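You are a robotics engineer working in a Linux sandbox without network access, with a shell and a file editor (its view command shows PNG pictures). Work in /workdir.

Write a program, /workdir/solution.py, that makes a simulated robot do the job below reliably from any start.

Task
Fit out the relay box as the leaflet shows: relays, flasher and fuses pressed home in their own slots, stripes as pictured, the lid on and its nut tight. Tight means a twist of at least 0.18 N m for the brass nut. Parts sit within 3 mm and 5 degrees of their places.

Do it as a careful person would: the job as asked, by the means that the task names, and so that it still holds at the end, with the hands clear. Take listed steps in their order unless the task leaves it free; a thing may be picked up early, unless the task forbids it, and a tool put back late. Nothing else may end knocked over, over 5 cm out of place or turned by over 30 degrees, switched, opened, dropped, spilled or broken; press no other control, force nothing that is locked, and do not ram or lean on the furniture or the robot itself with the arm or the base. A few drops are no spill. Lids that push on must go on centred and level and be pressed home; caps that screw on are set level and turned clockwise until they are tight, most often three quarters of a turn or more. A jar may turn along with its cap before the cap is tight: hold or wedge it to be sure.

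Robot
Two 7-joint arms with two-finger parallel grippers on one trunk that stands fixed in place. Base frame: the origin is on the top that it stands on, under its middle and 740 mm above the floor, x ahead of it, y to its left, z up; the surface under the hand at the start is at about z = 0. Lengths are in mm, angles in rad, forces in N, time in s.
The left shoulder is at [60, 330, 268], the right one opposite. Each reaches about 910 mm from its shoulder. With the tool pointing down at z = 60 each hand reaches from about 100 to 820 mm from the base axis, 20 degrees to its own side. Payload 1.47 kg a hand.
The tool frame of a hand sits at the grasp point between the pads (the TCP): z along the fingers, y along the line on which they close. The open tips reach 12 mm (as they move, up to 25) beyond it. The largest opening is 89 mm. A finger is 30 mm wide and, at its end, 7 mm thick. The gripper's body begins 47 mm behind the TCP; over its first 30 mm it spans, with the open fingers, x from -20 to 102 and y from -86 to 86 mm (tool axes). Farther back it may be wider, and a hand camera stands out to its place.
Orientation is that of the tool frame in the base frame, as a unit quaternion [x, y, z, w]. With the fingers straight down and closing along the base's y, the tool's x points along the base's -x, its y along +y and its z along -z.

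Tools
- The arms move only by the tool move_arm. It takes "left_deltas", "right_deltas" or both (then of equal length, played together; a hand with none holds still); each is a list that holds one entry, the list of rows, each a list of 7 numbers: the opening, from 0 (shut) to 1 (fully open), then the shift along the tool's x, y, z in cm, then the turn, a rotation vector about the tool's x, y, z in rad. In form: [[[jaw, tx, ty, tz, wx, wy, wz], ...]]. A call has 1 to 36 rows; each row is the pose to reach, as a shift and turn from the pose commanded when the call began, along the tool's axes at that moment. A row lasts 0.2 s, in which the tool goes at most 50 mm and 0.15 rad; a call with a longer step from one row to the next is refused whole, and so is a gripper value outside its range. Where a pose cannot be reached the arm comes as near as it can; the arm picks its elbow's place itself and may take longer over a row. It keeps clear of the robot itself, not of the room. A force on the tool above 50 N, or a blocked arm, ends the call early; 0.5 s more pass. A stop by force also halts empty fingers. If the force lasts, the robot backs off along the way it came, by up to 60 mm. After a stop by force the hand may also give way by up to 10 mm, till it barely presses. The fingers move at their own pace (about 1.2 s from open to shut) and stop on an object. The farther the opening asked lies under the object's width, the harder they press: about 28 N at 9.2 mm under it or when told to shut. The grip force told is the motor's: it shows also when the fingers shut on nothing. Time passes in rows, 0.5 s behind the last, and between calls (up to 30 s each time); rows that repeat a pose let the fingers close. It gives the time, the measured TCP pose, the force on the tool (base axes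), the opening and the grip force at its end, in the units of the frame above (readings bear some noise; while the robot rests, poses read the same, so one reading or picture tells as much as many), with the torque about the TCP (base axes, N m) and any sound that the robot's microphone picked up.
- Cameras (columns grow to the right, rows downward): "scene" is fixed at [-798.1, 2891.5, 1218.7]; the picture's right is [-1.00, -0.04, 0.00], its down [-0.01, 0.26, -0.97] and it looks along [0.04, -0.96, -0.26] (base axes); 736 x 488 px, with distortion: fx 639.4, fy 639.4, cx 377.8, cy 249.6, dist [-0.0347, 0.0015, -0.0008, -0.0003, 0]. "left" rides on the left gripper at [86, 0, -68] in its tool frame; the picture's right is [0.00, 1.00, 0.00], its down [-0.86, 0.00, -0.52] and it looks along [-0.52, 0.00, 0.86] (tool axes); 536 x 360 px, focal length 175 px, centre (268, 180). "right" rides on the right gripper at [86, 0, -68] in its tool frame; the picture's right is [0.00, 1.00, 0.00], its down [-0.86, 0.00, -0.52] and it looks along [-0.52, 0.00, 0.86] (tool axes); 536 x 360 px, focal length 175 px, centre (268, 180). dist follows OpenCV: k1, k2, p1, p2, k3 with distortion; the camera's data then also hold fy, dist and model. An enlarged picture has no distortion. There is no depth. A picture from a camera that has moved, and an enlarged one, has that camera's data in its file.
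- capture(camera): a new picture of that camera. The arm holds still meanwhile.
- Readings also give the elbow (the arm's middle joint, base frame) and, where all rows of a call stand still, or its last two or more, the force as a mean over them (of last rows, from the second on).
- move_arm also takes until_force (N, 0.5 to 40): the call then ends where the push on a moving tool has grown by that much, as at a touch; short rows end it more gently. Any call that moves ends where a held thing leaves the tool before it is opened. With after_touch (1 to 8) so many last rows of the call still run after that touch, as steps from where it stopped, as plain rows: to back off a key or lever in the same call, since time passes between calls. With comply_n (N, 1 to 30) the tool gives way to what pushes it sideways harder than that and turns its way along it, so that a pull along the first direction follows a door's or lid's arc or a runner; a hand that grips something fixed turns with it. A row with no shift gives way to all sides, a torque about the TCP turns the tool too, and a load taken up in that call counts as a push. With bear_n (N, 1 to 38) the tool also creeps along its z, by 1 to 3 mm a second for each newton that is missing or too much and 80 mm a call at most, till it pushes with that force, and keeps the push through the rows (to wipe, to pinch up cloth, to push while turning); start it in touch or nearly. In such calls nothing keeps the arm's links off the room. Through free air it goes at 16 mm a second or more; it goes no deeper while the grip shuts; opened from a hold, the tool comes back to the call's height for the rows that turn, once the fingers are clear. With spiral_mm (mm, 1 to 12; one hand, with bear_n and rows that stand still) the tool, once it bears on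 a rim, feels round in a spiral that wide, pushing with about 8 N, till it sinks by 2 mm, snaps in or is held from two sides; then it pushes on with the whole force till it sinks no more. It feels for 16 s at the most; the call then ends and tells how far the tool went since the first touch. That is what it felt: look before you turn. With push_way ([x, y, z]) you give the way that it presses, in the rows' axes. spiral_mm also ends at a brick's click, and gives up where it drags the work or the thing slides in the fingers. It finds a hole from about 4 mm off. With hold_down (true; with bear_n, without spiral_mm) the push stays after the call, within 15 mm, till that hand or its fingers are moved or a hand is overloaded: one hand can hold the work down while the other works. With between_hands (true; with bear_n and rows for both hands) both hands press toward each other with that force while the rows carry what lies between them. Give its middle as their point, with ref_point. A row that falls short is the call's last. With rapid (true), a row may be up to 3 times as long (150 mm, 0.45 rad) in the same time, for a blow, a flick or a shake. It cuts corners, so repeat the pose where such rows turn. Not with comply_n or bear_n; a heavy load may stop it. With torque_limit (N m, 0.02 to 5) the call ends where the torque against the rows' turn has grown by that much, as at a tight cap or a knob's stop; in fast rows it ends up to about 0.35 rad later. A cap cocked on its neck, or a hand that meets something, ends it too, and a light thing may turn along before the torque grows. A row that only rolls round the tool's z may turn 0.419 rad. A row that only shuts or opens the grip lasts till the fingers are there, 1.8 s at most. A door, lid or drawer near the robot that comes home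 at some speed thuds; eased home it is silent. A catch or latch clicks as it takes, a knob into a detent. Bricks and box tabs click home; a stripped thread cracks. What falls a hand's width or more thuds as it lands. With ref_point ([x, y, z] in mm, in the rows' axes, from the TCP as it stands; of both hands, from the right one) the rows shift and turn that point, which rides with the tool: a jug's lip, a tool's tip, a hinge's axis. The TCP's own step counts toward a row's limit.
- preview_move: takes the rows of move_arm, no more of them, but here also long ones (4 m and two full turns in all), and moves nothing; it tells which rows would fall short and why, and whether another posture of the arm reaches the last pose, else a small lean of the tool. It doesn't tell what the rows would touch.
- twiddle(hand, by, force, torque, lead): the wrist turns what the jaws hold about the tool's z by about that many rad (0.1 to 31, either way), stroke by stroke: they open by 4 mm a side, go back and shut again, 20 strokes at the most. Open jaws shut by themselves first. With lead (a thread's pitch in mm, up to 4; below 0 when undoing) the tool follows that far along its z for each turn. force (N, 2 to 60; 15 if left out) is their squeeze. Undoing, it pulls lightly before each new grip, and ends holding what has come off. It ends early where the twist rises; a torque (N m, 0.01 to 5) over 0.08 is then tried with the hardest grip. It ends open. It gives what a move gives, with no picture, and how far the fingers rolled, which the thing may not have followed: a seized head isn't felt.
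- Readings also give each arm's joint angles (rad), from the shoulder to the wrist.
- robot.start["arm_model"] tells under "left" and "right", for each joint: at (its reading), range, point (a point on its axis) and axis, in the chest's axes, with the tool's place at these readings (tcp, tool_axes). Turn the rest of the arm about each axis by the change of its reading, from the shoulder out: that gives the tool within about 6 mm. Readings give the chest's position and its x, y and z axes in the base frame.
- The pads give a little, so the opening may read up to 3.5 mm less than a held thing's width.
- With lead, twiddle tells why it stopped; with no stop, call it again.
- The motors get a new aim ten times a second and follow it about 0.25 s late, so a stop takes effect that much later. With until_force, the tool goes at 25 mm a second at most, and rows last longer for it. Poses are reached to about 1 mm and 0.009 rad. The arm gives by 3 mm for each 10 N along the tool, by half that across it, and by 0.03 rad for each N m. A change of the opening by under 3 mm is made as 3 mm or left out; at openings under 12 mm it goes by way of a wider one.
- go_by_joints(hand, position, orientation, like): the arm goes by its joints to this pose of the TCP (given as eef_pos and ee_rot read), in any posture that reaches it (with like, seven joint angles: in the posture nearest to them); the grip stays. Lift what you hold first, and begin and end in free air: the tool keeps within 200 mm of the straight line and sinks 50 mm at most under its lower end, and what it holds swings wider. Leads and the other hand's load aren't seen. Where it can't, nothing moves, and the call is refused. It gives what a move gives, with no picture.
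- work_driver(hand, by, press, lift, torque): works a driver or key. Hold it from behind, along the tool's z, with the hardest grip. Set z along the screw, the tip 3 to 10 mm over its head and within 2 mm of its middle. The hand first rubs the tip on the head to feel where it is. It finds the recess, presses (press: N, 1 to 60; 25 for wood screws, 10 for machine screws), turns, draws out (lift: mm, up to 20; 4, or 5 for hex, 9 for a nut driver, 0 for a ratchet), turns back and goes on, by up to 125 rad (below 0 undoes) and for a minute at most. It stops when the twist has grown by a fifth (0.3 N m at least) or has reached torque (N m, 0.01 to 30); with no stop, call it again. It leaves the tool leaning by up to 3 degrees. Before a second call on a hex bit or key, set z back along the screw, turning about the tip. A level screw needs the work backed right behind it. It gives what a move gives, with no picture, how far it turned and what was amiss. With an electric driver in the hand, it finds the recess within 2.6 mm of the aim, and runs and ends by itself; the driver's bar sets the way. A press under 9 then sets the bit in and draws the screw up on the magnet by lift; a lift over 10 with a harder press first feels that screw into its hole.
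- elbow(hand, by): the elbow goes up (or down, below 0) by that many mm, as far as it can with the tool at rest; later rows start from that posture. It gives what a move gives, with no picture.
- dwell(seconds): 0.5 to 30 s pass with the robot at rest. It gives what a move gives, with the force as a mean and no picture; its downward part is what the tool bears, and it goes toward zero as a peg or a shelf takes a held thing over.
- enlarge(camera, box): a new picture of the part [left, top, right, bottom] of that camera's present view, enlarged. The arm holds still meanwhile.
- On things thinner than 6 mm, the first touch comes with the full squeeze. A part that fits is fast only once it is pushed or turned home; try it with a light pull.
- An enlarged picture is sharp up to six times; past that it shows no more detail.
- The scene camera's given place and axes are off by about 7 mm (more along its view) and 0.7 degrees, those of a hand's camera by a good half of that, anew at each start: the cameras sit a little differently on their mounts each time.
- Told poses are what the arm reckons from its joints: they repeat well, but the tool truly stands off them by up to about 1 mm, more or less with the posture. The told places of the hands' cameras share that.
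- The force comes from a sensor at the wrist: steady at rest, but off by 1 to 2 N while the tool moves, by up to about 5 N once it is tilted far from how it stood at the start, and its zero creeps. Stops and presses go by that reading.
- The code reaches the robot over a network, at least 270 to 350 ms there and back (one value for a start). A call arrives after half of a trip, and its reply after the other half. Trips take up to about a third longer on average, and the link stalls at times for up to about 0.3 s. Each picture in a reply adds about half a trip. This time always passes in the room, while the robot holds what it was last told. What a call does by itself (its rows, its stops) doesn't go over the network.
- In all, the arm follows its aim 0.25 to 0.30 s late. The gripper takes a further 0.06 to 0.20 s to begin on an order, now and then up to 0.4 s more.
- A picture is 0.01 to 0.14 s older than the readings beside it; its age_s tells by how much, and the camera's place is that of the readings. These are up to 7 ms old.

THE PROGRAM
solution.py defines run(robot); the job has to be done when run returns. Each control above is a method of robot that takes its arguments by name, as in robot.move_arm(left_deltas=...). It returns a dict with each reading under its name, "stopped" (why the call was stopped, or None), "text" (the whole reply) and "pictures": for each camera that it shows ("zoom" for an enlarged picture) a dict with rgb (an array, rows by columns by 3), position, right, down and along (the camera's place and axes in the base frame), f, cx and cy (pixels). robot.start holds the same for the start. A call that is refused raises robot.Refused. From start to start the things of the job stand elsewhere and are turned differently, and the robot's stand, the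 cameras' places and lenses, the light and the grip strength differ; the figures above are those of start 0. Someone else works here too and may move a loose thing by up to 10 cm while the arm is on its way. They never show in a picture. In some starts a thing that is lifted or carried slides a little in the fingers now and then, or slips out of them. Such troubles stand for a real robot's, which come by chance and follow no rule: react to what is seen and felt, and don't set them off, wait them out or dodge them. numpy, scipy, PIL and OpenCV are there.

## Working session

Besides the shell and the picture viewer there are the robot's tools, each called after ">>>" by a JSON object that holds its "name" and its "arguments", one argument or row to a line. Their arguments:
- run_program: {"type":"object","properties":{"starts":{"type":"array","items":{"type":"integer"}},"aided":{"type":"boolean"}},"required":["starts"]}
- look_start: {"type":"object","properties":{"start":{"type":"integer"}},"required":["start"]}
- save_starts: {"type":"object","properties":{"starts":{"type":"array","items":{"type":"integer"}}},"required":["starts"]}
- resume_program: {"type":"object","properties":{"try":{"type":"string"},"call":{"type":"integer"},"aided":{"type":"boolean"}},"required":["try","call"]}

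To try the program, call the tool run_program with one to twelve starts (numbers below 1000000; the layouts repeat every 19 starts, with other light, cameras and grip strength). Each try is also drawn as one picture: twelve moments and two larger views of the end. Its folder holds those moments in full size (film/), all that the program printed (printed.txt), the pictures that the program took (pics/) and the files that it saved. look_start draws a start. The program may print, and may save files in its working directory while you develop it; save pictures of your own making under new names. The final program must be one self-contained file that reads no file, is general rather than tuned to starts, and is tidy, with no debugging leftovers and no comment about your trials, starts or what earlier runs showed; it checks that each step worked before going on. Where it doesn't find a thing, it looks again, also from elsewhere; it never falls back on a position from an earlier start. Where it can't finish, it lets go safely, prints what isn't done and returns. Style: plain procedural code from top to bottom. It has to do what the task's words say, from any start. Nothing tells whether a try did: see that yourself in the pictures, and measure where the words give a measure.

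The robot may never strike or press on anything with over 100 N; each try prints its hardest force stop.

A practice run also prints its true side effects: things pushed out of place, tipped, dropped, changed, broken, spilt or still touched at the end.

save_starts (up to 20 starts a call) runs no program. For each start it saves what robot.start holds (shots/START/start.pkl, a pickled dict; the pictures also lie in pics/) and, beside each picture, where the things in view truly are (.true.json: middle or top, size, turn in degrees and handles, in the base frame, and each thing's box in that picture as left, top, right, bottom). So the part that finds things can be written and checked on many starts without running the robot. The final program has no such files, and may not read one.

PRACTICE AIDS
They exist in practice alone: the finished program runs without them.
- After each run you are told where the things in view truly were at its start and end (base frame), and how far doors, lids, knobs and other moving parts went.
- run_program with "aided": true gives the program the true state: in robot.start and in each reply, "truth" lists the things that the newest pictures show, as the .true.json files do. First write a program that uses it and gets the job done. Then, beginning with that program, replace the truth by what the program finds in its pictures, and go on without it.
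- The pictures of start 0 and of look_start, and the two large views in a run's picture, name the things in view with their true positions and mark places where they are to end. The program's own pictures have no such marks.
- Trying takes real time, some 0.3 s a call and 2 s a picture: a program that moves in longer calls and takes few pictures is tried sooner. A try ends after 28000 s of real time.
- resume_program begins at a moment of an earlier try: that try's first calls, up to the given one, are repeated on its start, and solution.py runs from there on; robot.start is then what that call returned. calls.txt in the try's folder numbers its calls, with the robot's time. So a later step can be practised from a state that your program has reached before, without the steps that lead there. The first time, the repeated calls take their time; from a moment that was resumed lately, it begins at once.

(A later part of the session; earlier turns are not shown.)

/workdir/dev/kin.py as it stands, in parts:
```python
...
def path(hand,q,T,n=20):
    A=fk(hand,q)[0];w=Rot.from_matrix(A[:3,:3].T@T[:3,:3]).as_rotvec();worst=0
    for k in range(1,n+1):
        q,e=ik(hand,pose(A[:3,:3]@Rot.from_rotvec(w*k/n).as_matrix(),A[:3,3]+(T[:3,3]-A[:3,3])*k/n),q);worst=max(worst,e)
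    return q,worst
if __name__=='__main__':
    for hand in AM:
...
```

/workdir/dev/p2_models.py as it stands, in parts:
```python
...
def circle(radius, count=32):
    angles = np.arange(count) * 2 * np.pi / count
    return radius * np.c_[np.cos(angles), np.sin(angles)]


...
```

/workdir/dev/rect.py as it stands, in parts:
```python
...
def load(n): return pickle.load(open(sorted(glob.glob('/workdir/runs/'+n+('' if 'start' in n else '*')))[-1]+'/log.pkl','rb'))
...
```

```bash
cd /workdir/dev; cat debug.py e_common.py e3.py e4.py off.py n.sh sheet.py
```

```text
# ======== development hooks
import pickle, time, traceback
np.set_printoptions(precision=2, suppress=True, linewidth=200)
LOG = []
def note(*a):
    with open('notes.txt', 'a') as f: print('[%.0f #%d]' % (S['reading']['time_s'], S.get('n', 0)), *a, file=f)
def brief(T):
    return '%s %s' % (np.round(T[:3, 3], 1), np.round(Rotation.from_matrix(T[:3, :3]).as_rotvec(degrees=True), 1))
def tool(T):
    return '%s z%s cam%.0f' % (np.round(T[:3, 3], 1), np.round(T[:3, 2], 2), np.degrees(np.arctan2(-T[1, 0], -T[0, 0])))
_call = call
def call(control, **a):
    r = _call(control, **a); S['n'] = S.get('n', 0) + 1
    if r.get('truth'): S['truth_now'] = r['truth']; S.setdefault('truths', []).append(r['truth'])
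    extra = [l for l in r['text'].split('\n') if l and not l.startswith(('left_', 'right_', 'chest', 'time_s', 'left joints', 'right joints', 'head pan'))]
    opts = {k: v for k, v in a.items() if not k.endswith('deltas')}
    hand = a.get('hand') or a.get('camera') or ('left' if 'left_deltas' in a else 'right')
    if control in ('enlarge', 'capture'):
        p = dict(r['pictures']['zoom' if control == 'enlarge' else hand])
        p.update(name=traceback.extract_stack()[-3].name, hand=hand, tcp={h: tcp(h) for h in HANDS}, width={h: width(h) for h in HANDS}, truth=r.get('truth'), n=S['n'],
                 state=pickle.dumps({k: S.get(k) for k in ('mount_error', 'white', 'box', 'boxes', 'leaflet', 'held', 'mount')} | {'parts': S.get('parts')}))
        LOG.append(p); note('pic', len(LOG) - 1, hand, p['name'])
    elif control == 'preview_move':
        if S.get('verbose') or not S.get('quiet_preview', lambda r: False)(r): note('preview', hand, {k: v for k, v in r.items() if k != 'text' and not k.startswith(('left', 'right', 'chest'))}, *extra)
    else:
        note(control if control != 'move_arm' else 'mv%d' % len(a[hand + '_deltas'][0]), hand[0], tool(tcp(hand)), 'F', r[hand + '_force'], 'w', width(hand), opts or '', *extra)
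    return r
def things(name):
    out = []
    for tr in S.get('truths', [])[::-1]:
        for t in tr:
            if t['name'] == name and all(norm(np.subtract(t['centre'], o['centre'])) > 10 for o in out): out.append(t)
    return out
def save():
    pickle.dump(LOG, open('log.pkl', 'wb'))

def begin(robot):
    S.update(robot=robot, reading=robot.start, arms=robot.start.get('arm_model') or pickle.load(open('/workdir/shots/0/start.pkl','rb'))['arm_model'], white={}, mount_error={h: np.eye(4) for h in HANDS}, boxes={})
    S['aim'] = {h: tcp(h) for h in HANDS}; S['opening'] = {h: width(h) for h in HANDS}
    S['lens'] = {h: make_view(robot.start['pictures'][h], h) for h in HANDS}
    S['mount'] = {h: inv(tcp(h)) @ S['lens'][h]['told'] for h in HANDS}
    S['truths'] = [robot.start.get('truth') or []]
def look(hand, point, half):
    lens = S['lens'][hand]
    M = inv(tcp(hand) @ S['mount'][hand] @ S['mount_error'][hand])
    whole = np.array(lens['rgb'].shape[1::-1])
    size = whole * np.clip(lens['f'] * half / apply(M, point)[2] / whole[1], 1 / 12, 1 / 2)
    centre = np.clip(project(lens, M, point), size, whole - size)
    box = [int(round(v)) for v in (*centre - size, *centre + size)]
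    view = make_view(call('enlarge', camera=hand, box=box)['pictures']['zoom'], hand)
    view['hide'] = [b for h in HANDS for b in placed(tcp(h), gripper(width(h))[:-4])]
    return view
def travel(hand, T, opening=None):
    best = max((line(S['aim'][hand], T, laps) for laps in (0, 1, -1)), key=lambda P: min(0.15, joint_margin(hand, P)) - 1e-4 * len(P))
    m = joint_margin(hand, best)
    if m < .1: note('margin', m)
    return play(hand, best, opening)
def hold(shape, yaw, depth, w, u=0):
    return shift(z=shape['height'] - depth + tip_depth(w)) @ down((0, 0, 0), yaw) @ shift(u)
def closeup(hand, kind, c, yaw, z=165):
    c = np.array(c, float); V = []
    for dx in (-75, 10):
        travel(hand, down([c[0], c[1], z], yaw) @ shift(dx), 60); V.append(look(hand, c, 55 if kind != 'lid' else 75))
    p = locate(V, kind, c); note('located', kind, brief(p['T']), middle(KINDS[kind][0], p['T']), 'hint', c, p['score'], p['paint'])
    return p, V
def level(p, V, z):
    shape = KINDS[p['kind']][0]; T = p['T'].copy()
    k = np.abs(T[2, :3]).argmax(); a = T[:3, k] * np.sign(T[2, k])
    T[:3, :3] = spin(np.cross(a, (0, 0, 1))) @ T[:3, :3]; T[2, 3] = z
    p['T'], sc = refine(V, shape, T, (3, 3, .01, .01, .01, 5)); note('level', brief(p['T']), sc)
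def inhand(hand, shape, G):
    T = tcp(hand) @ inv(G); v = look(hand, middle(shape, T) - T[:3, 2] * 5, 35 if shape is not LID else 60)
    T2, sc = refine([v], shape, T, (3, .7, 1.5, .5, 6, .5), tcp(hand))
    D = inv(tcp(hand)) @ T2 @ G
    note('inhand', brief(D), 'mid shift', apply(inv(tcp(hand)), middle(shape, T2)) - apply(inv(tcp(hand)), middle(shape, T)), sc)
    return inv(T2) @ tcp(hand)
def deck(hand, point, extra):
    v = look(hand, point, 65); v['hide'] += extra
    B, sc = refine([v], DECK, S['boxes'][hand], (2, 2, .5, .1, .1, .5))
    note('deck', brief(inv(S['boxes'][hand]) @ B), sc)
    return B
def seat_part(hand, shape, G, seat, w, style):
    B = S['boxes'][hand]
    travel(hand, B @ seat @ shift(z=110) @ G)
    move(hand, B @ seat @ shift(z=shape['pins'] + 8) @ G)
    G = inhand(hand, shape, G)
    B = deck(hand, (B @ seat)[:3, 3], placed(tcp(hand) @ inv(G), shape['blocks']) + S.get('seated', []))
    move(hand, B @ seat @ shift(z=shape['pins'] + 2) @ G)
    look(hand, (B @ seat)[:3, 3], 30)
    h = lambda: note('   height', (inv(B @ seat) @ tcp(hand) @ inv(G))[:3, 3])
    if style == 0:
        for k in range(9):
            ok = advance(hand, 2.5); h()
            if not ok or S['reading'][hand + '_force'][2] > 36: break
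    elif style == 1:
        for F in (8, 30):
            advance(hand, shape['pins'] + 12, step=3, until_force=F); h()
    else:
        play(hand, [S['aim'][hand]] * 10, bear_n=35); h()
    look(hand, (B @ seat)[:3, 3], 30)
    set_jaws(hand, w + 6); advance(hand, -40)
    S['seated'] = S.get('seated', []) + placed(B @ seat, shape['solid'])
    v = look(hand, (B @ seat)[:3, 3], 45); T, sc = refine([v], shape, B @ seat, (.3, .3, 4, 1, 1, 1)); note('after', brief(inv(B @ seat) @ T), sc)
    set_jaws(hand, 0)
    move(hand, B @ seat @ hold(shape, heading(G) + 180, -12, 0))
    top = lambda: note('   top', (inv(B @ seat) @ tcp(hand) @ shift(z=tip_depth(0)))[:3, 3] - [0, 0, shape['height']])
    advance(hand, 20, step=3, until_force=5); top()
    advance(hand, 20, step=2, until_force=35); top()
    advance(hand, -45)
    v = look(hand, (B @ seat)[:3, 3], 45); T, sc = refine([v], shape, B @ seat, (.3, .3, 4, 1, 1, 1)); note('after', brief(inv(B @ seat) @ T), sc)
    advance(hand, -70)
def take(hand, T, G, w, gap=5):
    travel(hand, T @ G @ shift(z=-100), w + 2 * gap); advance(hand, 70)
    move(hand, T @ G, step=5, until_force=8); set_jaws(hand, 0)
    advance(hand, -30, step=10); advance(hand, -90)
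def park(hand):
    travel(hand, down([330, 330 * (1 if hand == 'left' else -1), 300], 45 * (1 if hand == 'left' else -1)))

def begin(robot):
    S.update(robot=robot, reading=robot.start, arms=robot.start.get('arm_model') or pickle.load(open('/workdir/shots/0/start.pkl','rb'))['arm_model'], white={}, mount_error={h: np.eye(4) for h in HANDS}, boxes={})
    S['aim'] = {h: tcp(h) for h in HANDS}; S['opening'] = {h: width(h) for h in HANDS}
    S['lens'] = {h: make_view(robot.start['pictures'][h], h) for h in HANDS}
    S['mount'] = {h: inv(tcp(h)) @ S['lens'][h]['told'] for h in HANDS}
    S['truths'] = [robot.start.get('truth') or []]
def look(hand, point, half):
    lens = S['lens'][hand]
    M = inv(tcp(hand) @ S['mount'][hand] @ S['mount_error'][hand])
    whole = np.array(lens['rgb'].shape[1::-1])
    size = whole * np.clip(lens['f'] * half / apply(M, point)[2] / whole[1], 1 / 12, 1 / 2)
    centre = np.clip(project(lens, M, point), size, whole - size)
    box = [int(round(v)) for v in (*centre - size, *centre + size)]
    view = make_view(call('enlarge', camera=hand, box=box)['pictures']['zoom'], hand)
    view['hide'] = [b for h in HANDS for b in placed(tcp(h), gripper(width(h))[:-4])]
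    return view
def travel(hand, T, opening=None):
    best = max((line(S['aim'][hand], T, laps) for laps in (0, 1, -1)), key=lambda P: min(0.15, joint_margin(hand, P)) - 1e-4 * len(P))
    m = joint_margin(hand, best)
    if m < .1: note('margin', m)
    return play(hand, best, opening)
def hold(shape, yaw, depth, w, u=0):
    return shift(z=shape['height'] - depth + tip_depth(w)) @ down((0, 0, 0), yaw) @ shift(u)
def closeup(hand, kind, c, yaw, z=165):
    c = np.array(c, float); V = []
    for dx in (-75, 10):
        travel(hand, down([c[0], c[1], z], yaw) @ shift(dx), 60); V.append(look(hand, c, 55 if kind != 'lid' else 75))
    p = locate(V, kind, c); note('located', kind, brief(p['T']), middle(KINDS[kind][0], p['T']), 'hint', c, p['score'], p['paint'])
    return p, V
def level(p, V, z):
    shape = KINDS[p['kind']][0]; T = p['T'].copy()
    k = np.abs(T[2, :3]).argmax(); a = T[:3, k] * np.sign(T[2, k])
    T[:3, :3] = spin(np.cross(a, (0, 0, 1))) @ T[:3, :3]; T[2, 3] = z
    p['T'], sc = refine(V, shape, T, (3, 3, .01, .01, .01, 5)); note('level', brief(p['T']), sc)
def inhand(hand, shape, G):
    T = tcp(hand) @ inv(G); v = look(hand, middle(shape, T) - T[:3, 2] * 5, 35 if shape is not LID else 60)
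    T2, sc = refine([v], shape, T, (3, .7, 1.5, .5, 6, .5), tcp(hand))
    D = inv(tcp(hand)) @ T2 @ G
    note('inhand', brief(D), 'mid shift', apply(inv(tcp(hand)), middle(shape, T2)) - apply(inv(tcp(hand)), middle(shape, T)), sc)
    return inv(T2) @ tcp(hand)
def deck(hand, point, extra):
    v = look(hand, point, 65); v['hide'] += extra
    B, sc = refine([v], DECK, S['boxes'][hand], (2, 2, .5, .1, .1, .5))
    note('deck', brief(inv(S['boxes'][hand]) @ B), sc)
    return B
def seat_part(hand, shape, G, seat, w, style):
    B = S['boxes'][hand]
    travel(hand, B @ seat @ shift(z=110) @ G)
    move(hand, B @ seat @ shift(z=shape['pins'] + 8) @ G)
    G = inhand(hand, shape, G)
    B = deck(hand, (B @ seat)[:3, 3], placed(tcp(hand) @ inv(G), shape['blocks']) + S.get('seated', []))
    move(hand, B @ seat @ shift(z=shape['pins'] + 2) @ G)
    look(hand, (B @ seat)[:3, 3], 30)
    h = lambda: note('   height', (inv(B @ seat) @ tcp(hand) @ inv(G))[:3, 3])
    if style == 0:
        for k in range(9):
            ok = advance(hand, 2.5); h()
            if not ok or S['reading'][hand + '_force'][2] > 36: break
    elif style == 1:
        for F in (8, 30):
            advance(hand, shape['pins'] + 12, step=3, until_force=F); h()
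    else:
        play(hand, [S['aim'][hand]] * 10, bear_n=35); h()
    look(hand, (B @ seat)[:3, 3], 30)
    set_jaws(hand, w + 6); advance(hand, -40)
    S['seated'] = S.get('seated', []) + placed(B @ seat, shape['solid'])
    v = look(hand, (B @ seat)[:3, 3], 45); T, sc = refine([v], shape, B @ seat, (.3, .3, 4, 1, 1, 1)); note('after', brief(inv(B @ seat) @ T), sc)
    set_jaws(hand, 0)
    move(hand, B @ seat @ hold(shape, heading(G) + 180, -12, 0))
    top = lambda: note('   top', (inv(B @ seat) @ tcp(hand) @ shift(z=tip_depth(0)))[:3, 3] - [0, 0, shape['height']])
    advance(hand, 20, step=3, until_force=5); top()
    advance(hand, 20, step=2, until_force=35); top()
    advance(hand, -45)
    v = look(hand, (B @ seat)[:3, 3], 45); T, sc = refine([v], shape, B @ seat, (.3, .3, 4, 1, 1, 1)); note('after', brief(inv(B @ seat) @ T), sc)
    advance(hand, -70)
def take(hand, T, G, w, gap=5):
    travel(hand, T @ G @ shift(z=-100), w + 2 * gap); advance(hand, 70)
    move(hand, T @ G, step=5, until_force=8); set_jaws(hand, 0)
    advance(hand, -30, step=10); advance(hand, -90)
def park(hand):
    travel(hand, down([330, 330 * (1 if hand == 'left' else -1), 300], 45 * (1 if hand == 'left' else -1)))
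def run(robot):
    begin(robot)
    try:
        role = {347: 'relays', 344: 'fuses', 335: 'lid'}[round(tcp('left')[0, 3])]
        travel('left', down([380, 260, 380], 20, 15)); travel('right', down([380, -260, 380], -20, 15))
        call('capture', camera='left'); call('capture', camera='right')
        box = shift(*things('relay box')[0]['centre'][:2], 58); c = box[:3, 3]
        for hand, s in (('right', -1), ('left', 1)):
            if role == 'relays' and hand == 'right' or role == 'lid' and hand == 'left': continue
            V = [look(hand, c, 110)]
            for yaw, pitch, d in ((160, 10, (-50, 0, 170)), (80, 0, (0, 40 * s, 190)), (0, 0, (20, 0, 150))):
                travel(hand, down(c + d, s * yaw, pitch)); V.append(look(hand, c, 90))
            S['box'] = S['boxes'][hand] = calibrate(hand, V, box); note('box', brief(S['box']))
            park(hand)
        if role == 'relays':
            for T in (down([300, 200, 100], 0), down([150, 300, 100], 0), down([300, 200, 100], -80), down([330, -260, 380], 0), down([1300, 0, 100], 0)):
                call('preview_move', **rows_for('left', [T]))
            for k, (y, kind, style, yaw) in enumerate(((325, 'black relay', 0, 90), (157, 'black relay', 1, 0), (269, 'purple relay', 2, 90), (213, 'flasher', 0, 0))):
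                shape = KINDS[kind][0]
                p, V = closeup('left', kind, c + (15, y, -15), 40); level(p, V, 30)
                G = hold(shape, yaw, 12, 28); take('left', p['T'], G, 2 * shape['half'][0])
                seat_part('left', shape, G, RELAY_SEATS[k], 2 * shape['half'][0], style)
        if role == 'fuses':
            for k, (kind, xy, style) in enumerate((('orange fuse', (-50, 346), 0), ('red fuse', (-63, 257), 1), ('green fuse', (-95, 42), 2))):
                p, V = closeup('left', kind, c + (*xy, -41), 90); level(p, V, 16.45)
                T = p['T'] if p['T'][2, 1] > 0 else p['T'] @ turn('z', 180)
                G = pose(np.array([(0, 0, 1), (-1, 0, 0), (0, -1, 0)]).T, (0, tip_depth(29) - 4.45 + 1.3, -8))
                if k == 2: G = G @ turn('z', 180) if (T @ G)[0, 0] > 0 else G
                take('left', T, G, 29.2, 4)
                G = inhand('left', FUSE, G)
                H = hold(FUSE, 0, 11, 9, 4.5 * (k == 2))
                TT = shift(c[0] - 110, c[1], 150) @ turn('x', 45) @ down((0, 0, 0), 0); F = TT @ inv(H)
                if (F @ G)[1, 2] > 0: G = turn('z', 180) @ G
                travel('left', shift(0, 0, 80) @ F @ G); move('left', F @ G)
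                G = inhand('left', FUSE, G); F = tcp('left') @ inv(G)
                travel('right', F @ H @ shift(z=-90), 24); advance('right', 55)
                v = look('right', middle(FUSE, F), 35); F2, sc = refine([v], FUSE, F, (1.5, 1.5, 1.5, 1, 2, 1), F); note('taker sees', brief(inv(F) @ F2), sc)
                move('right', F2 @ H, step=5, until_force=5); look('left', middle(FUSE, F), 35)
                set_jaws('right', 0); look('left', middle(FUSE, F), 35)
                set_jaws('left', 45); advance('left', -50)
                v = look('left', middle(FUSE, F), 35); F3, sc = refine([v], FUSE, tcp('right') @ inv(H), (1.5, 1.5, 1.5, 1, 4, 1), F); note('giver sees', brief(inv(tcp('right') @ inv(H)) @ F3), sc)
                inhand('right', FUSE, H)
                advance('left', -60); park('left')
                advance('right', -60)
                seat_part('right', FUSE, H, FUSE_SEATS[(1, 5, 3)[k]], 9, style); park('right')
        if role == 'lid':
            hand = 'right'
            p, V = closeup(hand, 'lid', (*things('clear lid')[0]['centre'][:2], 69), -40, 220); level(p, V, 64)
            T = p['T'] if p['T'][1, 1] * 0 + p['T'][0, 0] + .3 * p['T'][1, 0] > 0 else p['T'] @ turn('z', 180)
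            G = hold(LID, -90, 8.5, 40); take(hand, T, G, 40)
            G = inhand(hand, LID, G); B = S['boxes'][hand]
            travel(hand, B @ shift(z=135) @ G); G = inhand(hand, LID, G); deck(hand, c, placed(tcp(hand) @ inv(G), LID['solid']))
            move(hand, B @ shift(z=76) @ G); G = inhand(hand, LID, G); look(hand, c + (0, 0, 60), 30)
            move(hand, B @ shift(z=74) @ G)
            for F in (6, 10, 20):
                advance(hand, 40, step=3, until_force=F); note('   lid at', brief(inv(B) @ tcp(hand) @ inv(G))); look(hand, c + (0, 0, 60), 40)
            set_jaws(hand, 55); advance(hand, -80); look(hand, c + (0, 0, 50), 90)
            n = np.array(things('brass nut')[0]['centre'], float)
            travel(hand, down(n + (0, 0, 200), -90)); travel(hand, down(n + (0, -60, 100), 0) @ turn('z', 90) @ turn('y', 30))
            for z in (120, 70):
                travel(hand, shift(*n) @ shift(-10, 0, z - 50) @ turn('x', 75) @ down((0, 0, 80), 180)); look(hand, n, 22)
            travel(hand, down(n + (0, 0, 200), -90))
            p, V = closeup(hand, 'nut', n, -90); level(p, V, 12)
            G = hold(NUT, -90, 8, 27); take(hand, shift(*p['T'][:3, 3]), G, 27); look(hand, tcp(hand)[:3, 3] - (0, 0, 24), 22)
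            travel(hand, B @ shift(z=90) @ G); move(hand, B @ shift(z=72) @ G); look(hand, c + (0, 0, 70), 25)
            advance(hand, 25, step=2, until_force=4); note('   nut at', brief(inv(B) @ tcp(hand) @ inv(G))); look(hand, c + (0, 0, 70), 25)
            for k in range(4):
                r = call('twiddle', hand=hand, by=20, force=20, torque=.25, lead=1.0); S['aim'][hand] = tcp(hand); S['opening'][hand] = width(hand)
                note('   nut at', brief(inv(B) @ tcp(hand) @ inv(G))); look(hand, c + (0, 0, 70), 25)
                if r['stopped']: break
            advance(hand, -60); look(hand, c + (0, 0, 60), 30)
    except Exception:
        note(traceback.format_exc()); print(traceback.format_exc()[-600:])
    finally:
        save()
def run(robot):
    begin(robot)
    try:
        hand = 'left'
        travel('left', down([380, 260, 380], 20, 15)); park('right')
        call('capture', camera='left')
        box = shift(*things('relay box')[0]['centre'][:2], 58); c = box[:3, 3]
        V = [look(hand, c, 110)]
        for yaw, pitch, d in ((160, 10, (-50, 0, 170)), (80, 0, (0, 40, 190)), (0, 0, (20, 0, 150))):
            travel(hand, down(c + d, yaw, pitch)); V.append(look(hand, c, 90))
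        B = S['box'] = S['boxes'][hand] = calibrate(hand, V, box); note('box', brief(S['box']))
        F = [t for t in S['truths'][1] if t['name'] == 'blade fuse']
        kinds = [k for k, _ in PLUGS[4:]]
        k = [i for i, t in enumerate(F) if t['tilt'] == 0][0]; seat = FUSE_SEATS[k]
        p, V = closeup(hand, kinds[k], (*F[k]['centre'][:2], 41), 90)
        T, sc = refine(V, FUSE, shift(*F[k]['centre'][:2], 30), (3, 3, 2, .1, .1, 2)); note('upright', brief(T), sc)
        u = 4.5 * (k in (2, 3)); G = hold(FUSE, 0, 11, 9, u)
        if T[0, 3] < 200: Gp = turn('z', 180) @ G
        else: Gp = G
        take(hand, T, Gp, 9)
        travel(hand, B @ seat @ shift(z=110) @ G); move(hand, B @ seat @ shift(z=20) @ G)
        G2 = inhand(hand, FUSE, G); G = shift(0, G2[1, 3] - G[1, 3], 0) @ G
        B = deck(hand, (B @ seat)[:3, 3], placed(tcp(hand) @ inv(G), FUSE['blocks']))
        move(hand, B @ seat @ shift(z=13) @ G)
        h = lambda: note('   H', (inv(B @ seat) @ tcp(hand) @ inv(G))[:3, 3].round(1), S['reading'][hand + '_force'])
        A = S['aim'][hand].copy()
        for n in range(24):
            ok = advance(hand, 1.6); h()
            if not ok or S['reading'][hand + '_force'][2] > 43: break
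        look(hand, (B @ seat)[:3, 3], 30)
        set_jaws(hand, 15); advance(hand, -40)
        v = look(hand, (B @ seat)[:3, 3], 45); T, sc = refine([v], FUSE, B @ seat @ shift(z=2), (.3, .3, 4, 1, 1, 1)); note('after', brief(inv(B @ seat) @ T), sc)
        set_jaws(hand, 0); G = hold(FUSE, 0, 0, 0, u)
        move(hand, B @ seat @ shift(z=12) @ G); advance(hand, 20, step=3, until_force=4); h()
        for n in range(12):
            ok = advance(hand, 6 if n < 2 else 2); h()
            if not ok or S['reading'][hand + '_force'][2] > 45: break
        advance(hand, -65)
        v = look(hand, (B @ seat)[:3, 3], 45); T, sc = refine([v], FUSE, B @ seat @ shift(z=2), (.3, .3, 4, 1, 1, 1)); note('after', brief(inv(B @ seat) @ T), sc)
        note([t['centre'] for t in S['truth_now'] if t['name'] == 'blade fuse'])
        G = hold(FUSE, 0, 11, 9, u); set_jaws(hand, 18); move(hand, T @ G, step=10); set_jaws(hand, 0); h()
        for n in range(10): advance(hand, -1.6); h()
        set_jaws(hand, 15); advance(hand, -120)
        for n, f in enumerate([f for f in F if f['tilt'] == 90 and f['centre'][0] > c[0] + 40][:2]):
            q = np.array(f['centre'], float)
            travel(hand, down((*q[:2], 160), 20), 0); move(hand, down((*q[:2], 55), 20)); advance(hand, 20, step=3, until_force=3)
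            A = S['aim'][hand]; way = np.array([0, -35. if n == 0 else 35., 0])
            if n == 0: move(hand, shift(*way) @ A, step=3, bear_n=5)
            else: advance(hand, 3); move(hand, shift(*way) @ S['aim'][hand], step=3)
            advance(hand, -110); look(hand, q, 60); note('dragged', q, way, [t['centre'] for t in S['truth_now'] if t['name'] == 'blade fuse'])
    except Exception:
        note(traceback.format_exc()); print(traceback.format_exc()[-600:])
    finally:
        save()
import sys,pickle,time,glob;sys.path.insert(0,'/workdir/dev')
from rect import load,rect,gam
for f in sorted(glob.glob('/workdir/dev/p[0-9]_*.py')): exec(open(f).read())
np.set_printoptions(precision=2, suppress=True, linewidth=170)
def brief(T): return '%s %s' % (np.round(T[:3, 3], 1), np.round(Rotation.from_matrix(T[:3, :3]).as_rotvec(degrees=True), 1))
def draw(view,shape,T,sc=1.5,col=(0,255,0),g=1):
    im=cv2.resize(gam(view['rgb'],g)[...,::-1],None,fx=sc,fy=sc,interpolation=cv2.INTER_CUBIC).copy()
    for sh,TT in (zip(shape,T) if isinstance(shape,list) else [(shape,T)]):
        for u in outline(view,sh,TT)[1]: cv2.circle(im,tuple(np.rint(((u+.5)*sc-.5)*8).astype(int)),8,col,-1,cv2.LINE_AA,3)
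    return im
def crop(view,shape,T,half=28,size=400,g=.7,dots=True):
    M=inv(camera(view));c=apply(T,(0,0,(shape['height']-shape['pins']*(shape is not LID))/2));u=project(view,M,c);sc=size/2/(half*view['f']/apply(M,c)[2])
    A=np.array([[sc,0,size/2-sc*u[0]],[0,sc,size/2-sc*u[1]]])
    im=cv2.warpAffine(gam(view['rgb'],g)[...,::-1].copy(),A,(size,size),flags=cv2.INTER_CUBIC)
    if dots:
        for p in outline(view,shape,T)[1]: cv2.circle(im,tuple(np.rint((A@[*p,1])*8).astype(int)),8,(0,255,0),-1,cv2.LINE_AA,3)
    return im
def sheet(ims,cols=3):
    ims=list(ims)
    while len(ims)%cols: ims.append(ims[0]*0)
    cv2.imwrite('/workdir/v/a.png',np.vstack([np.hstack(ims[i:i+cols]) for i in range(0,len(ims),cols)]))
def views_of(run):
    L=load(run)
    V=[dict(make_view(p,p['hand']),name=p['name'],truth=p['truth'],tcp=p['tcp'],width=p['width'],state=p.get('state')) for p in L]
    for v in V: v['hide']=[b for h in HANDS for b in placed(v['tcp'][h],gripper(v['width'][h])[:-4])]
    return V
def restore(v): S.update(pickle.loads(v['state']))
def setup(run,quiet=False):
    S['mount_error']={h:np.eye(4) for h in HANDS};S['white']={}
    V=views_of(run)
    c=[t for p in V for t in p['truth'] if t['name']=='relay box'][0]['centre']
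    for h in HANDS:
        t=time.time()
        B=calibrate(h,[v for v in V if v['hand']==h and v['name'][:4] in ('deck','surv')],shift(c[0],c[1],58))
        X=S['mount_error'][h]
        if not quiet: print(run,h,X[:3,3],np.degrees(rotvec(X)),'box',B[:3,3]-[c[0],c[1],58],round(heading(B),2),round(time.time()-t,1))
    return V,B
#!/bin/bash
# n.sh RUN FROM TO : compact notes
sed -n "${2:-1},${3:-9999}p" /workdir/runs/$1/notes.txt | sed -e 's/stopped in row \([0-9]*\) ([a-z]* hand): the force on the tool changed by as much as was asked; the commanded pose now lies on the row.s line, as far along as the tool got/TOUCH row\1/' -e 's/ head pan, tilt: [^]]*\]//' -e 's/  */ /g' -e 's/\[ /[/g' -e "s/{'until_force': \([0-9.]*\)}/uf\1/" -e 's/z\[-\?0\. -\?0\. -1\.\] //' | cut -c1-${4:-260}
import sys,pickle,cv2,numpy as np,glob
d=sorted(glob.glob('/workdir/runs/'+sys.argv[1]+('' if 'start' in sys.argv[1] else '*')))[-1]
L=pickle.load(open(d+'/log.pkl','rb'))
sel=sys.argv[2] if len(sys.argv)>2 else ':'
idx=eval('list(range(len(L)))['+sel+']') if ':' in sel else [int(x) for x in sel.split(',')]
cols=int(sys.argv[3]) if len(sys.argv)>3 else 3
sc=float(sys.argv[4]) if len(sys.argv)>4 else 1
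ims=[]
for i in idx:
    im=cv2.resize(L[i]['rgb'][...,::-1],(int(536*sc),int(360*sc)),interpolation=cv2.INTER_CUBIC if sc>1 else cv2.INTER_AREA).copy()
    cv2.putText(im,f"{i} {L[i]['name']}",(4,14),0,.5,(0,255,255),1);ims.append(im)
while len(ims)%cols: ims.append(ims[0]*0)
cv2.imwrite('/workdir/v/a.png',np.vstack([np.hstack(ims[i:i+cols]) for i in range(0,len(ims),cols)]))
print(len(L))
```

View /workdir/start0/pics/000_scene.png

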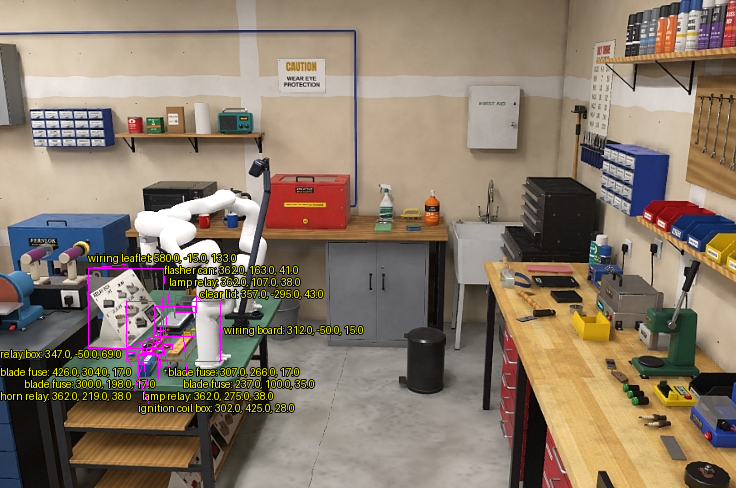

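```bash
cd /workdir; ls runs; ls runs/007_start0 runs/007_start0/film | head -50; cat tab.py; ls shots/0 shots/0/pics; python3 -c "
import pickle
s=pickle.load(open('shots/0/start.pkl','rb'));print(s.keys());print(s['text'][:1500])"; cat shots/0/pics/*left.true.json | head -c 2500
```

```text
002_start1
003_start0
004_start0
005_start1
005_start10
005_start12
005_start9
007_start0
007_start13
007_start14
008_start16
008_start3
runs/007_start0:
calls.txt
film
film.png
log.pkl
notes.txt
pics
printed.txt
solution.py

runs/007_start0/film:
00_0s.png
01_22s.png
02_34s.png
03_51s.png
04_66s.png
05_80s.png
06_98s.png
07_109s.png
08_129s.png
09_152s.png
10_170s.png
11_195s.png
import json,pickle
for s in range(10,19):
    seen={}
    for c in ['scene','left','right']:
        for t in json.load(open(f'shots/{s}/pics/000_{c}.true.json'))['things']:
            seen[(t['name'],tuple(t.get('centre',[0])))]=t
    st=pickle.load(open(f'shots/{s}/start.pkl','rb'))
    print('== start',s,st['left_eef_pos'],st['right_eef_pos'], st['pictures']['left']['f'],st['pictures']['right']['f'])
    for k in sorted(seen):
        t=seen[k]
        if 'relay' in t['name'] and 'box' not in t['name']: continue
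        print('   ',t['name'],t.get('centre'),t.get('yaw'),t.get('tilt'),{kk:v for kk,v in t.items() if kk not in('name','centre','size','yaw','tilt','box','foot_top_z')})
shots/0:
pics
start.pkl

shots/0/pics:
000_left.json
000_left.png
000_left.true.json
000_right.json
000_right.png
000_right.true.json
000_scene.json
000_scene.png
000_scene.true.json
dict_keys(['stopped', 'text', 'time_s', 'left_eef_pos', 'left_ee_rot', 'left_force', 'left_torque', 'left_grip_width', 'left_gripper_force', 'left_joint angles', 'left_elbow', 'right_eef_pos', 'right_ee_rot', 'right_force', 'right_torque', 'right_grip_width', 'right_gripper_force', 'right_joint angles', 'right_elbow', 'chest position', 'chest axes', 'pictures', 'arm_model'])
time_s: 0.0
left_eef_pos: [347.0, 180.1, 367.1]
left_ee_rot: [0.001, 1.0, -0.001, 0.0]
left_force: [0.0, 0.0, 0.0]
left_torque: [0.0, 0.0, 0.0]
left_grip_width: 88.7
left_gripper_force: 0.1
left_joint angles: [1.091, -0.579, -0.424, 2.112, -0.227, 1.567, -2.412]
left_elbow: [23.9, 447.2, 539.1]
right_eef_pos: [374.1, -115.8, 315.0]
right_ee_rot: [0.0, 1.0, 0.0, 0.0]
right_force: [0.0, 0.0, 0.0]
right_torque: [0.0, 0.0, 0.0]
right_grip_width: 88.7
right_gripper_force: 0.0
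right_joint angles: [0.974, -0.356, -0.314, 2.128, -0.11, 1.354, -2.44]
right_elbow: [42.0, -384.9, 560.2]
chest position: [0.1, 0.2, 268.1]
chest axes: [[1.0, 0.0, 0.0], [0.0, 1.0, 0.0], [0.0, 0.0, 1.0]]
{"time_s": 0.0, "things": [{"name": "clear lid", "centre": [357.0, -295.0, 43.0], "size": [198.0, 118.0, 62.0], "yaw": -86.0, "tilt": 0, "foot_top_z": [12.0, 74.0], "box": [0, 91, 116, 157]}, {"name": "blade fuse", "centre": [307.0, 266.0, 17.0], "size": [9.0, 29.0, 34.0], "yaw": 77.0, "tilt": 90, "foot_top_z": [12.0, 21.0], "box": [299, 90, 318, 109]}, {"name": "blade fuse", "centre": [314.0, 324.0, 17.0], "size": [9.0, 29.0, 34.0], "yaw": 77.0, "tilt": 90, "foot_top_z": [12.0, 21.0], "box": [324, 93, 344, 111]}, {"name": "blade fuse", "centre": [237.0, 100.0, 35.0], "size": [9.0, 29.0, 34.0], "yaw": -90.0, "tilt": 0, "foot_top_z": [18.0, 52.0], "box": [220, 48, 229, 69]}, {"name": "blade fuse", "centre": [426.0, 304.0, 17.0], "size": [9.0, 29.0, 34.0], "yaw": -108.0, "tilt": 90, "foot_top_z": [12.0, 21.0], "box": [309, 144, 327, 160]}, {"name": "blade fuse", "centre": [236.0, -12.0, 17.0], "size": [9.0, 29.0, 34.0], "yaw": -70.0, "tilt": 90, "foot_top_z": [12.0, 21.0], "box": [160, 49, 180, 70]}, {"name": "blade fuse", "centre": [300.0, 198.0, 17.0], "size": [9.0, 29.0, 34.0], "yaw": -81.0, "tilt": 90, "foot_top_z": [12.0, 21.0], "box": [268, 86, 288, 106]}, {"name": "lamp relay", "centre": [362.0, 275.0, 38.0], "size": [28.0, 28.0, 37.0], "yaw": -90.0, "tilt": 0, "foot_top_z": [19.0, 56.0], "box": [304, 121, 321, 136]}, {"name": "lamp relay", "centre": [362.0, 107.0, 38.0], "size": [28.0, 28.0, 37.0], "yaw": 0.0, "tilt": 0, "foot_top_z": [19.0, 56.0], "box": [227, 121, 243, 136]}, {"name": "horn relay", "centre": [362.0, 219.0, 38.0], "size": [28.0, 28.0, 37.0], "yaw":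 -180.0, "tilt": 0, "foot_top_z": [19.0, 56.0], "box": [280, 121, 294, 136]}, {"name": "flasher can", "centre": [362.0, 163.0, 41.0], "size": [30.0, 30.0, 43.0], "yaw": -90.0, "tilt": 0, "foot_top_z": [19.0, 62.0], "box": [254, 120, 268, 137]}, {"name": "brass nut", "centre": [201.0, -338.0, 20.0], "size": [27.0, 27.0, 15.0], "yaw": 150.0, "tilt": 0, "foot_top_z": [12.0, 27.0]}, {"name": "relay box", "centre": [347.0, -50.0, 69.0], "size": [230.0, 136.0, 114.0], "yaw": -90.0, "tilt": 0, "foot_top_z": [12.0, 126.0], "box": [99, 84, 222, 149]}, {"name": "wiring leaflet", "centre": [580.0, -15.0, 133.0], "size": [420.0, 193.0, 265.0], "yaw": -92.0, "tilt": 0, "foot_top_z": [0.0, 265.0], "box": [53, 168, 276, 305]}, {"name": "wiring board", "centre": [312.0, -50.0, 15.0], "size": [740.0, 270.0, 30.0], "yaw": -90.0, "tilt": 0, "foot_top_z": [0.0, 30.0], "box": [0, 20, 346, 158]}, {"name": "igni
```

```bash
cd /workdir; cat > dev/lay.py <<'E'
import json,pickle,numpy as np,cv2,sys
def truth(s):
    seen={}
    for c in ['left','right','scene']:
        for t in json.load(open(f'/workdir/shots/{s}/pics/000_{c}.true.json'))['things']:
            seen.setdefault((t['name'],tuple(t.get('centre',[0]))),t)
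    return list(seen.values())
if __name__=='__main__':
  ims=[]
  for s in range(int(sys.argv[1]),int(sys.argv[2])):
    T=truth(s); b=[t for t in T if t['name']=='relay box'][0]['centre']
    sc=.62
    im=np.full((int(400*sc),int(900*sc),3),255,'u1')
    P=lambda x,y:(int((450-(y-b[1]))*sc),int((150-(x-b[0]))*sc))
    def rect(cx,cy,l,w,yaw,col,th=1):
        a=np.radians(yaw);R=np.array([[np.cos(a),-np.sin(a)],[np.sin(a),np.cos(a)]])
        pts=[P(*(R@[i*l/2,j*w/2]+[cx,cy])) for i,j in((-1,-1),(1,-1),(1,1),(-1,1))]
        cv2.polylines(im,[np.array(pts)],True,col,th,cv2.LINE_AA)
    rect(b[0]-35,b[1],270,740,0,(150,150,150));rect(b[0]-110,b[1]+240,50,220,0,(150,150,150));rect(b[0]+15,b[1]+241,50,218,0,(150,150,150));rect(b[0],b[1],136,230,0,(0,0,0))
    for sy in(330,-330): cv2.circle(im,P(60,sy),int(65*sc),(0,0,0),1)
    n=0
    for t in T:
        c=t['centre']
        if t['name']=='blade fuse':
            n+=1
            if t['tilt']<20: rect(c[0],c[1],9,29,t['yaw'],(0,160,0))
            else: rect(c[0],c[1],34,29,t['yaw'],(0,0,255) if t['tilt']==90 and c[2]==17 else (255,0,255))
            if t['tilt'] not in(0,90) or c[2] not in (17,35): cv2.putText(im,'%d z%d'%(t['tilt'],c[2]),P(c[0]+15,c[1]-15),0,.35,(255,0,255))
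        elif t['name']=='brass nut': cv2.circle(im,P(*c[:2]),8,(0,150,200),2);cv2.putText(im,'%d z%d'%(t['tilt'],c[2]),P(c[0],c[1]-18),0,.35,(0,100,200))
        elif 'relay' in t['name'] and 'box' not in t['name'] or 'flasher' in t['name']: rect(c[0],c[1],28,28,t['yaw'],(80,0,80))
        elif t['name'] not in('relay box','wiring board'): rect(c[0],c[1],t['size'][0],t['size'][1],t['yaw'],(200,100,0))
    cv2.putText(im,f'{s} box {b[0]:.0f},{b[1]:.0f} fuses {n}',(2,12),0,.45,(0,0,0));cv2.rectangle(im,(0,0),im.shape[1::-1],(0,0,0))
    ims.append(im)
  while len(ims)%3: ims.append(ims[0]*0)
  cv2.imwrite('/workdir/v/a.png',np.vstack([np.hstack(ims[i:i+3]) for i in range(0,len(ims),3)]))
E
python3 dev/lay.py 0 19
```

```text
Traceback (most recent call last):
  File "/workdir/dev/lay.py", line 31, in <module>
    elif t['name'] not in('relay box','wiring board'): rect(c[0],c[1],t['size'][0],t['size'][1],t['yaw'],(200,100,0))
                                                                      ~^^^^^^^^
KeyError: 'size'
```

View /workdir/v/a.png

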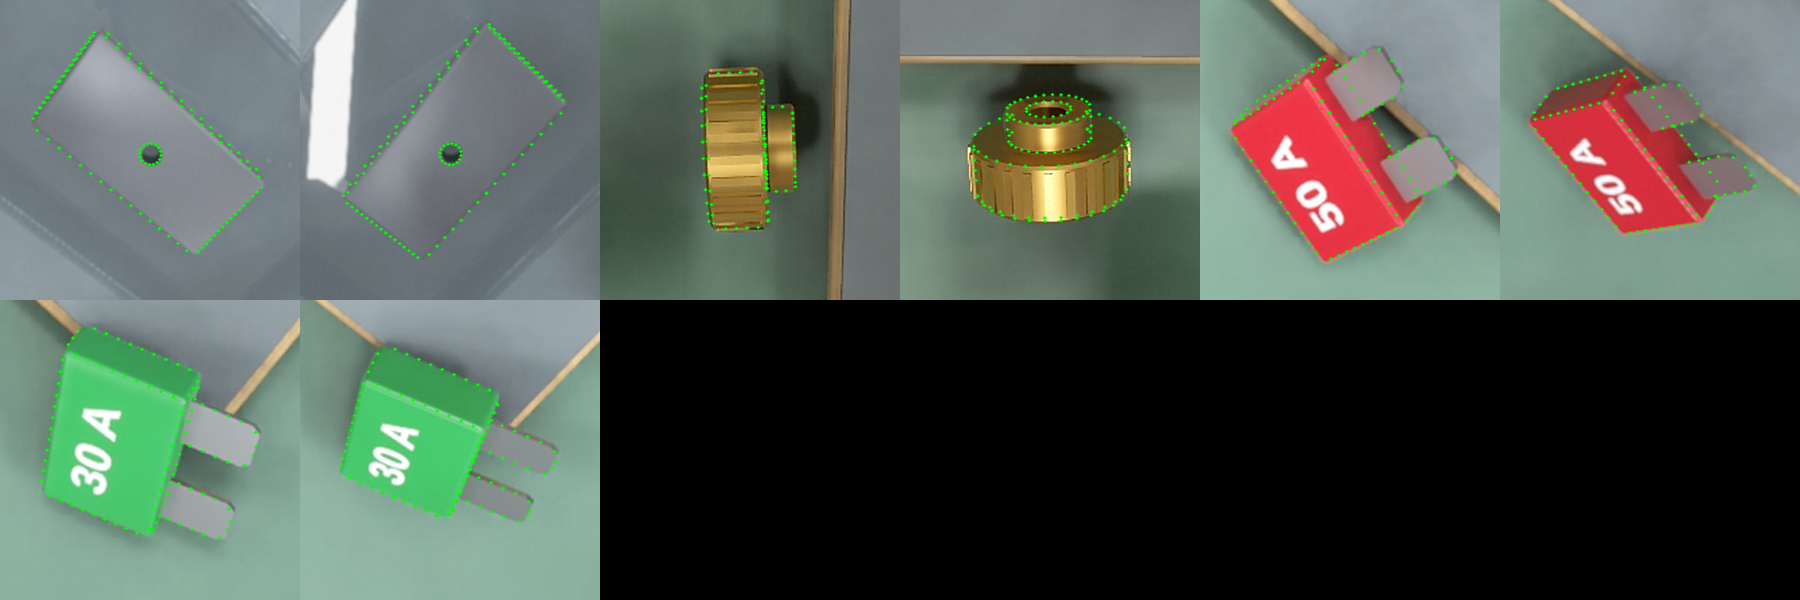

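```bash
cd /workdir; sed -i "s/elif t\['name'\] not in('relay box','wiring board'):/elif 'size' in t and t['name'] not in('relay box','wiring board'):/" dev/lay.py; python3 dev/lay.py 0 19; python3 -c "
import sys;sys.path.insert(0,'dev')
from lay import truth
for s in range(19):
  for t in truth(s):
    if 'size' not in t: print(s,t)
" | head
```

```text
10 {'name': 'cordless polisher trigger', 'centre': [850.0, -82.0, 308.0], 'handles': [[850.0, -88.0, 307.0]], 'moves': 'slides', 'axis': [0.0, 1.0, 0.0], 'now': -0.0, 'shut_open': [0.0, 6.0], 'box': [36, 333, 52, 347]}
```

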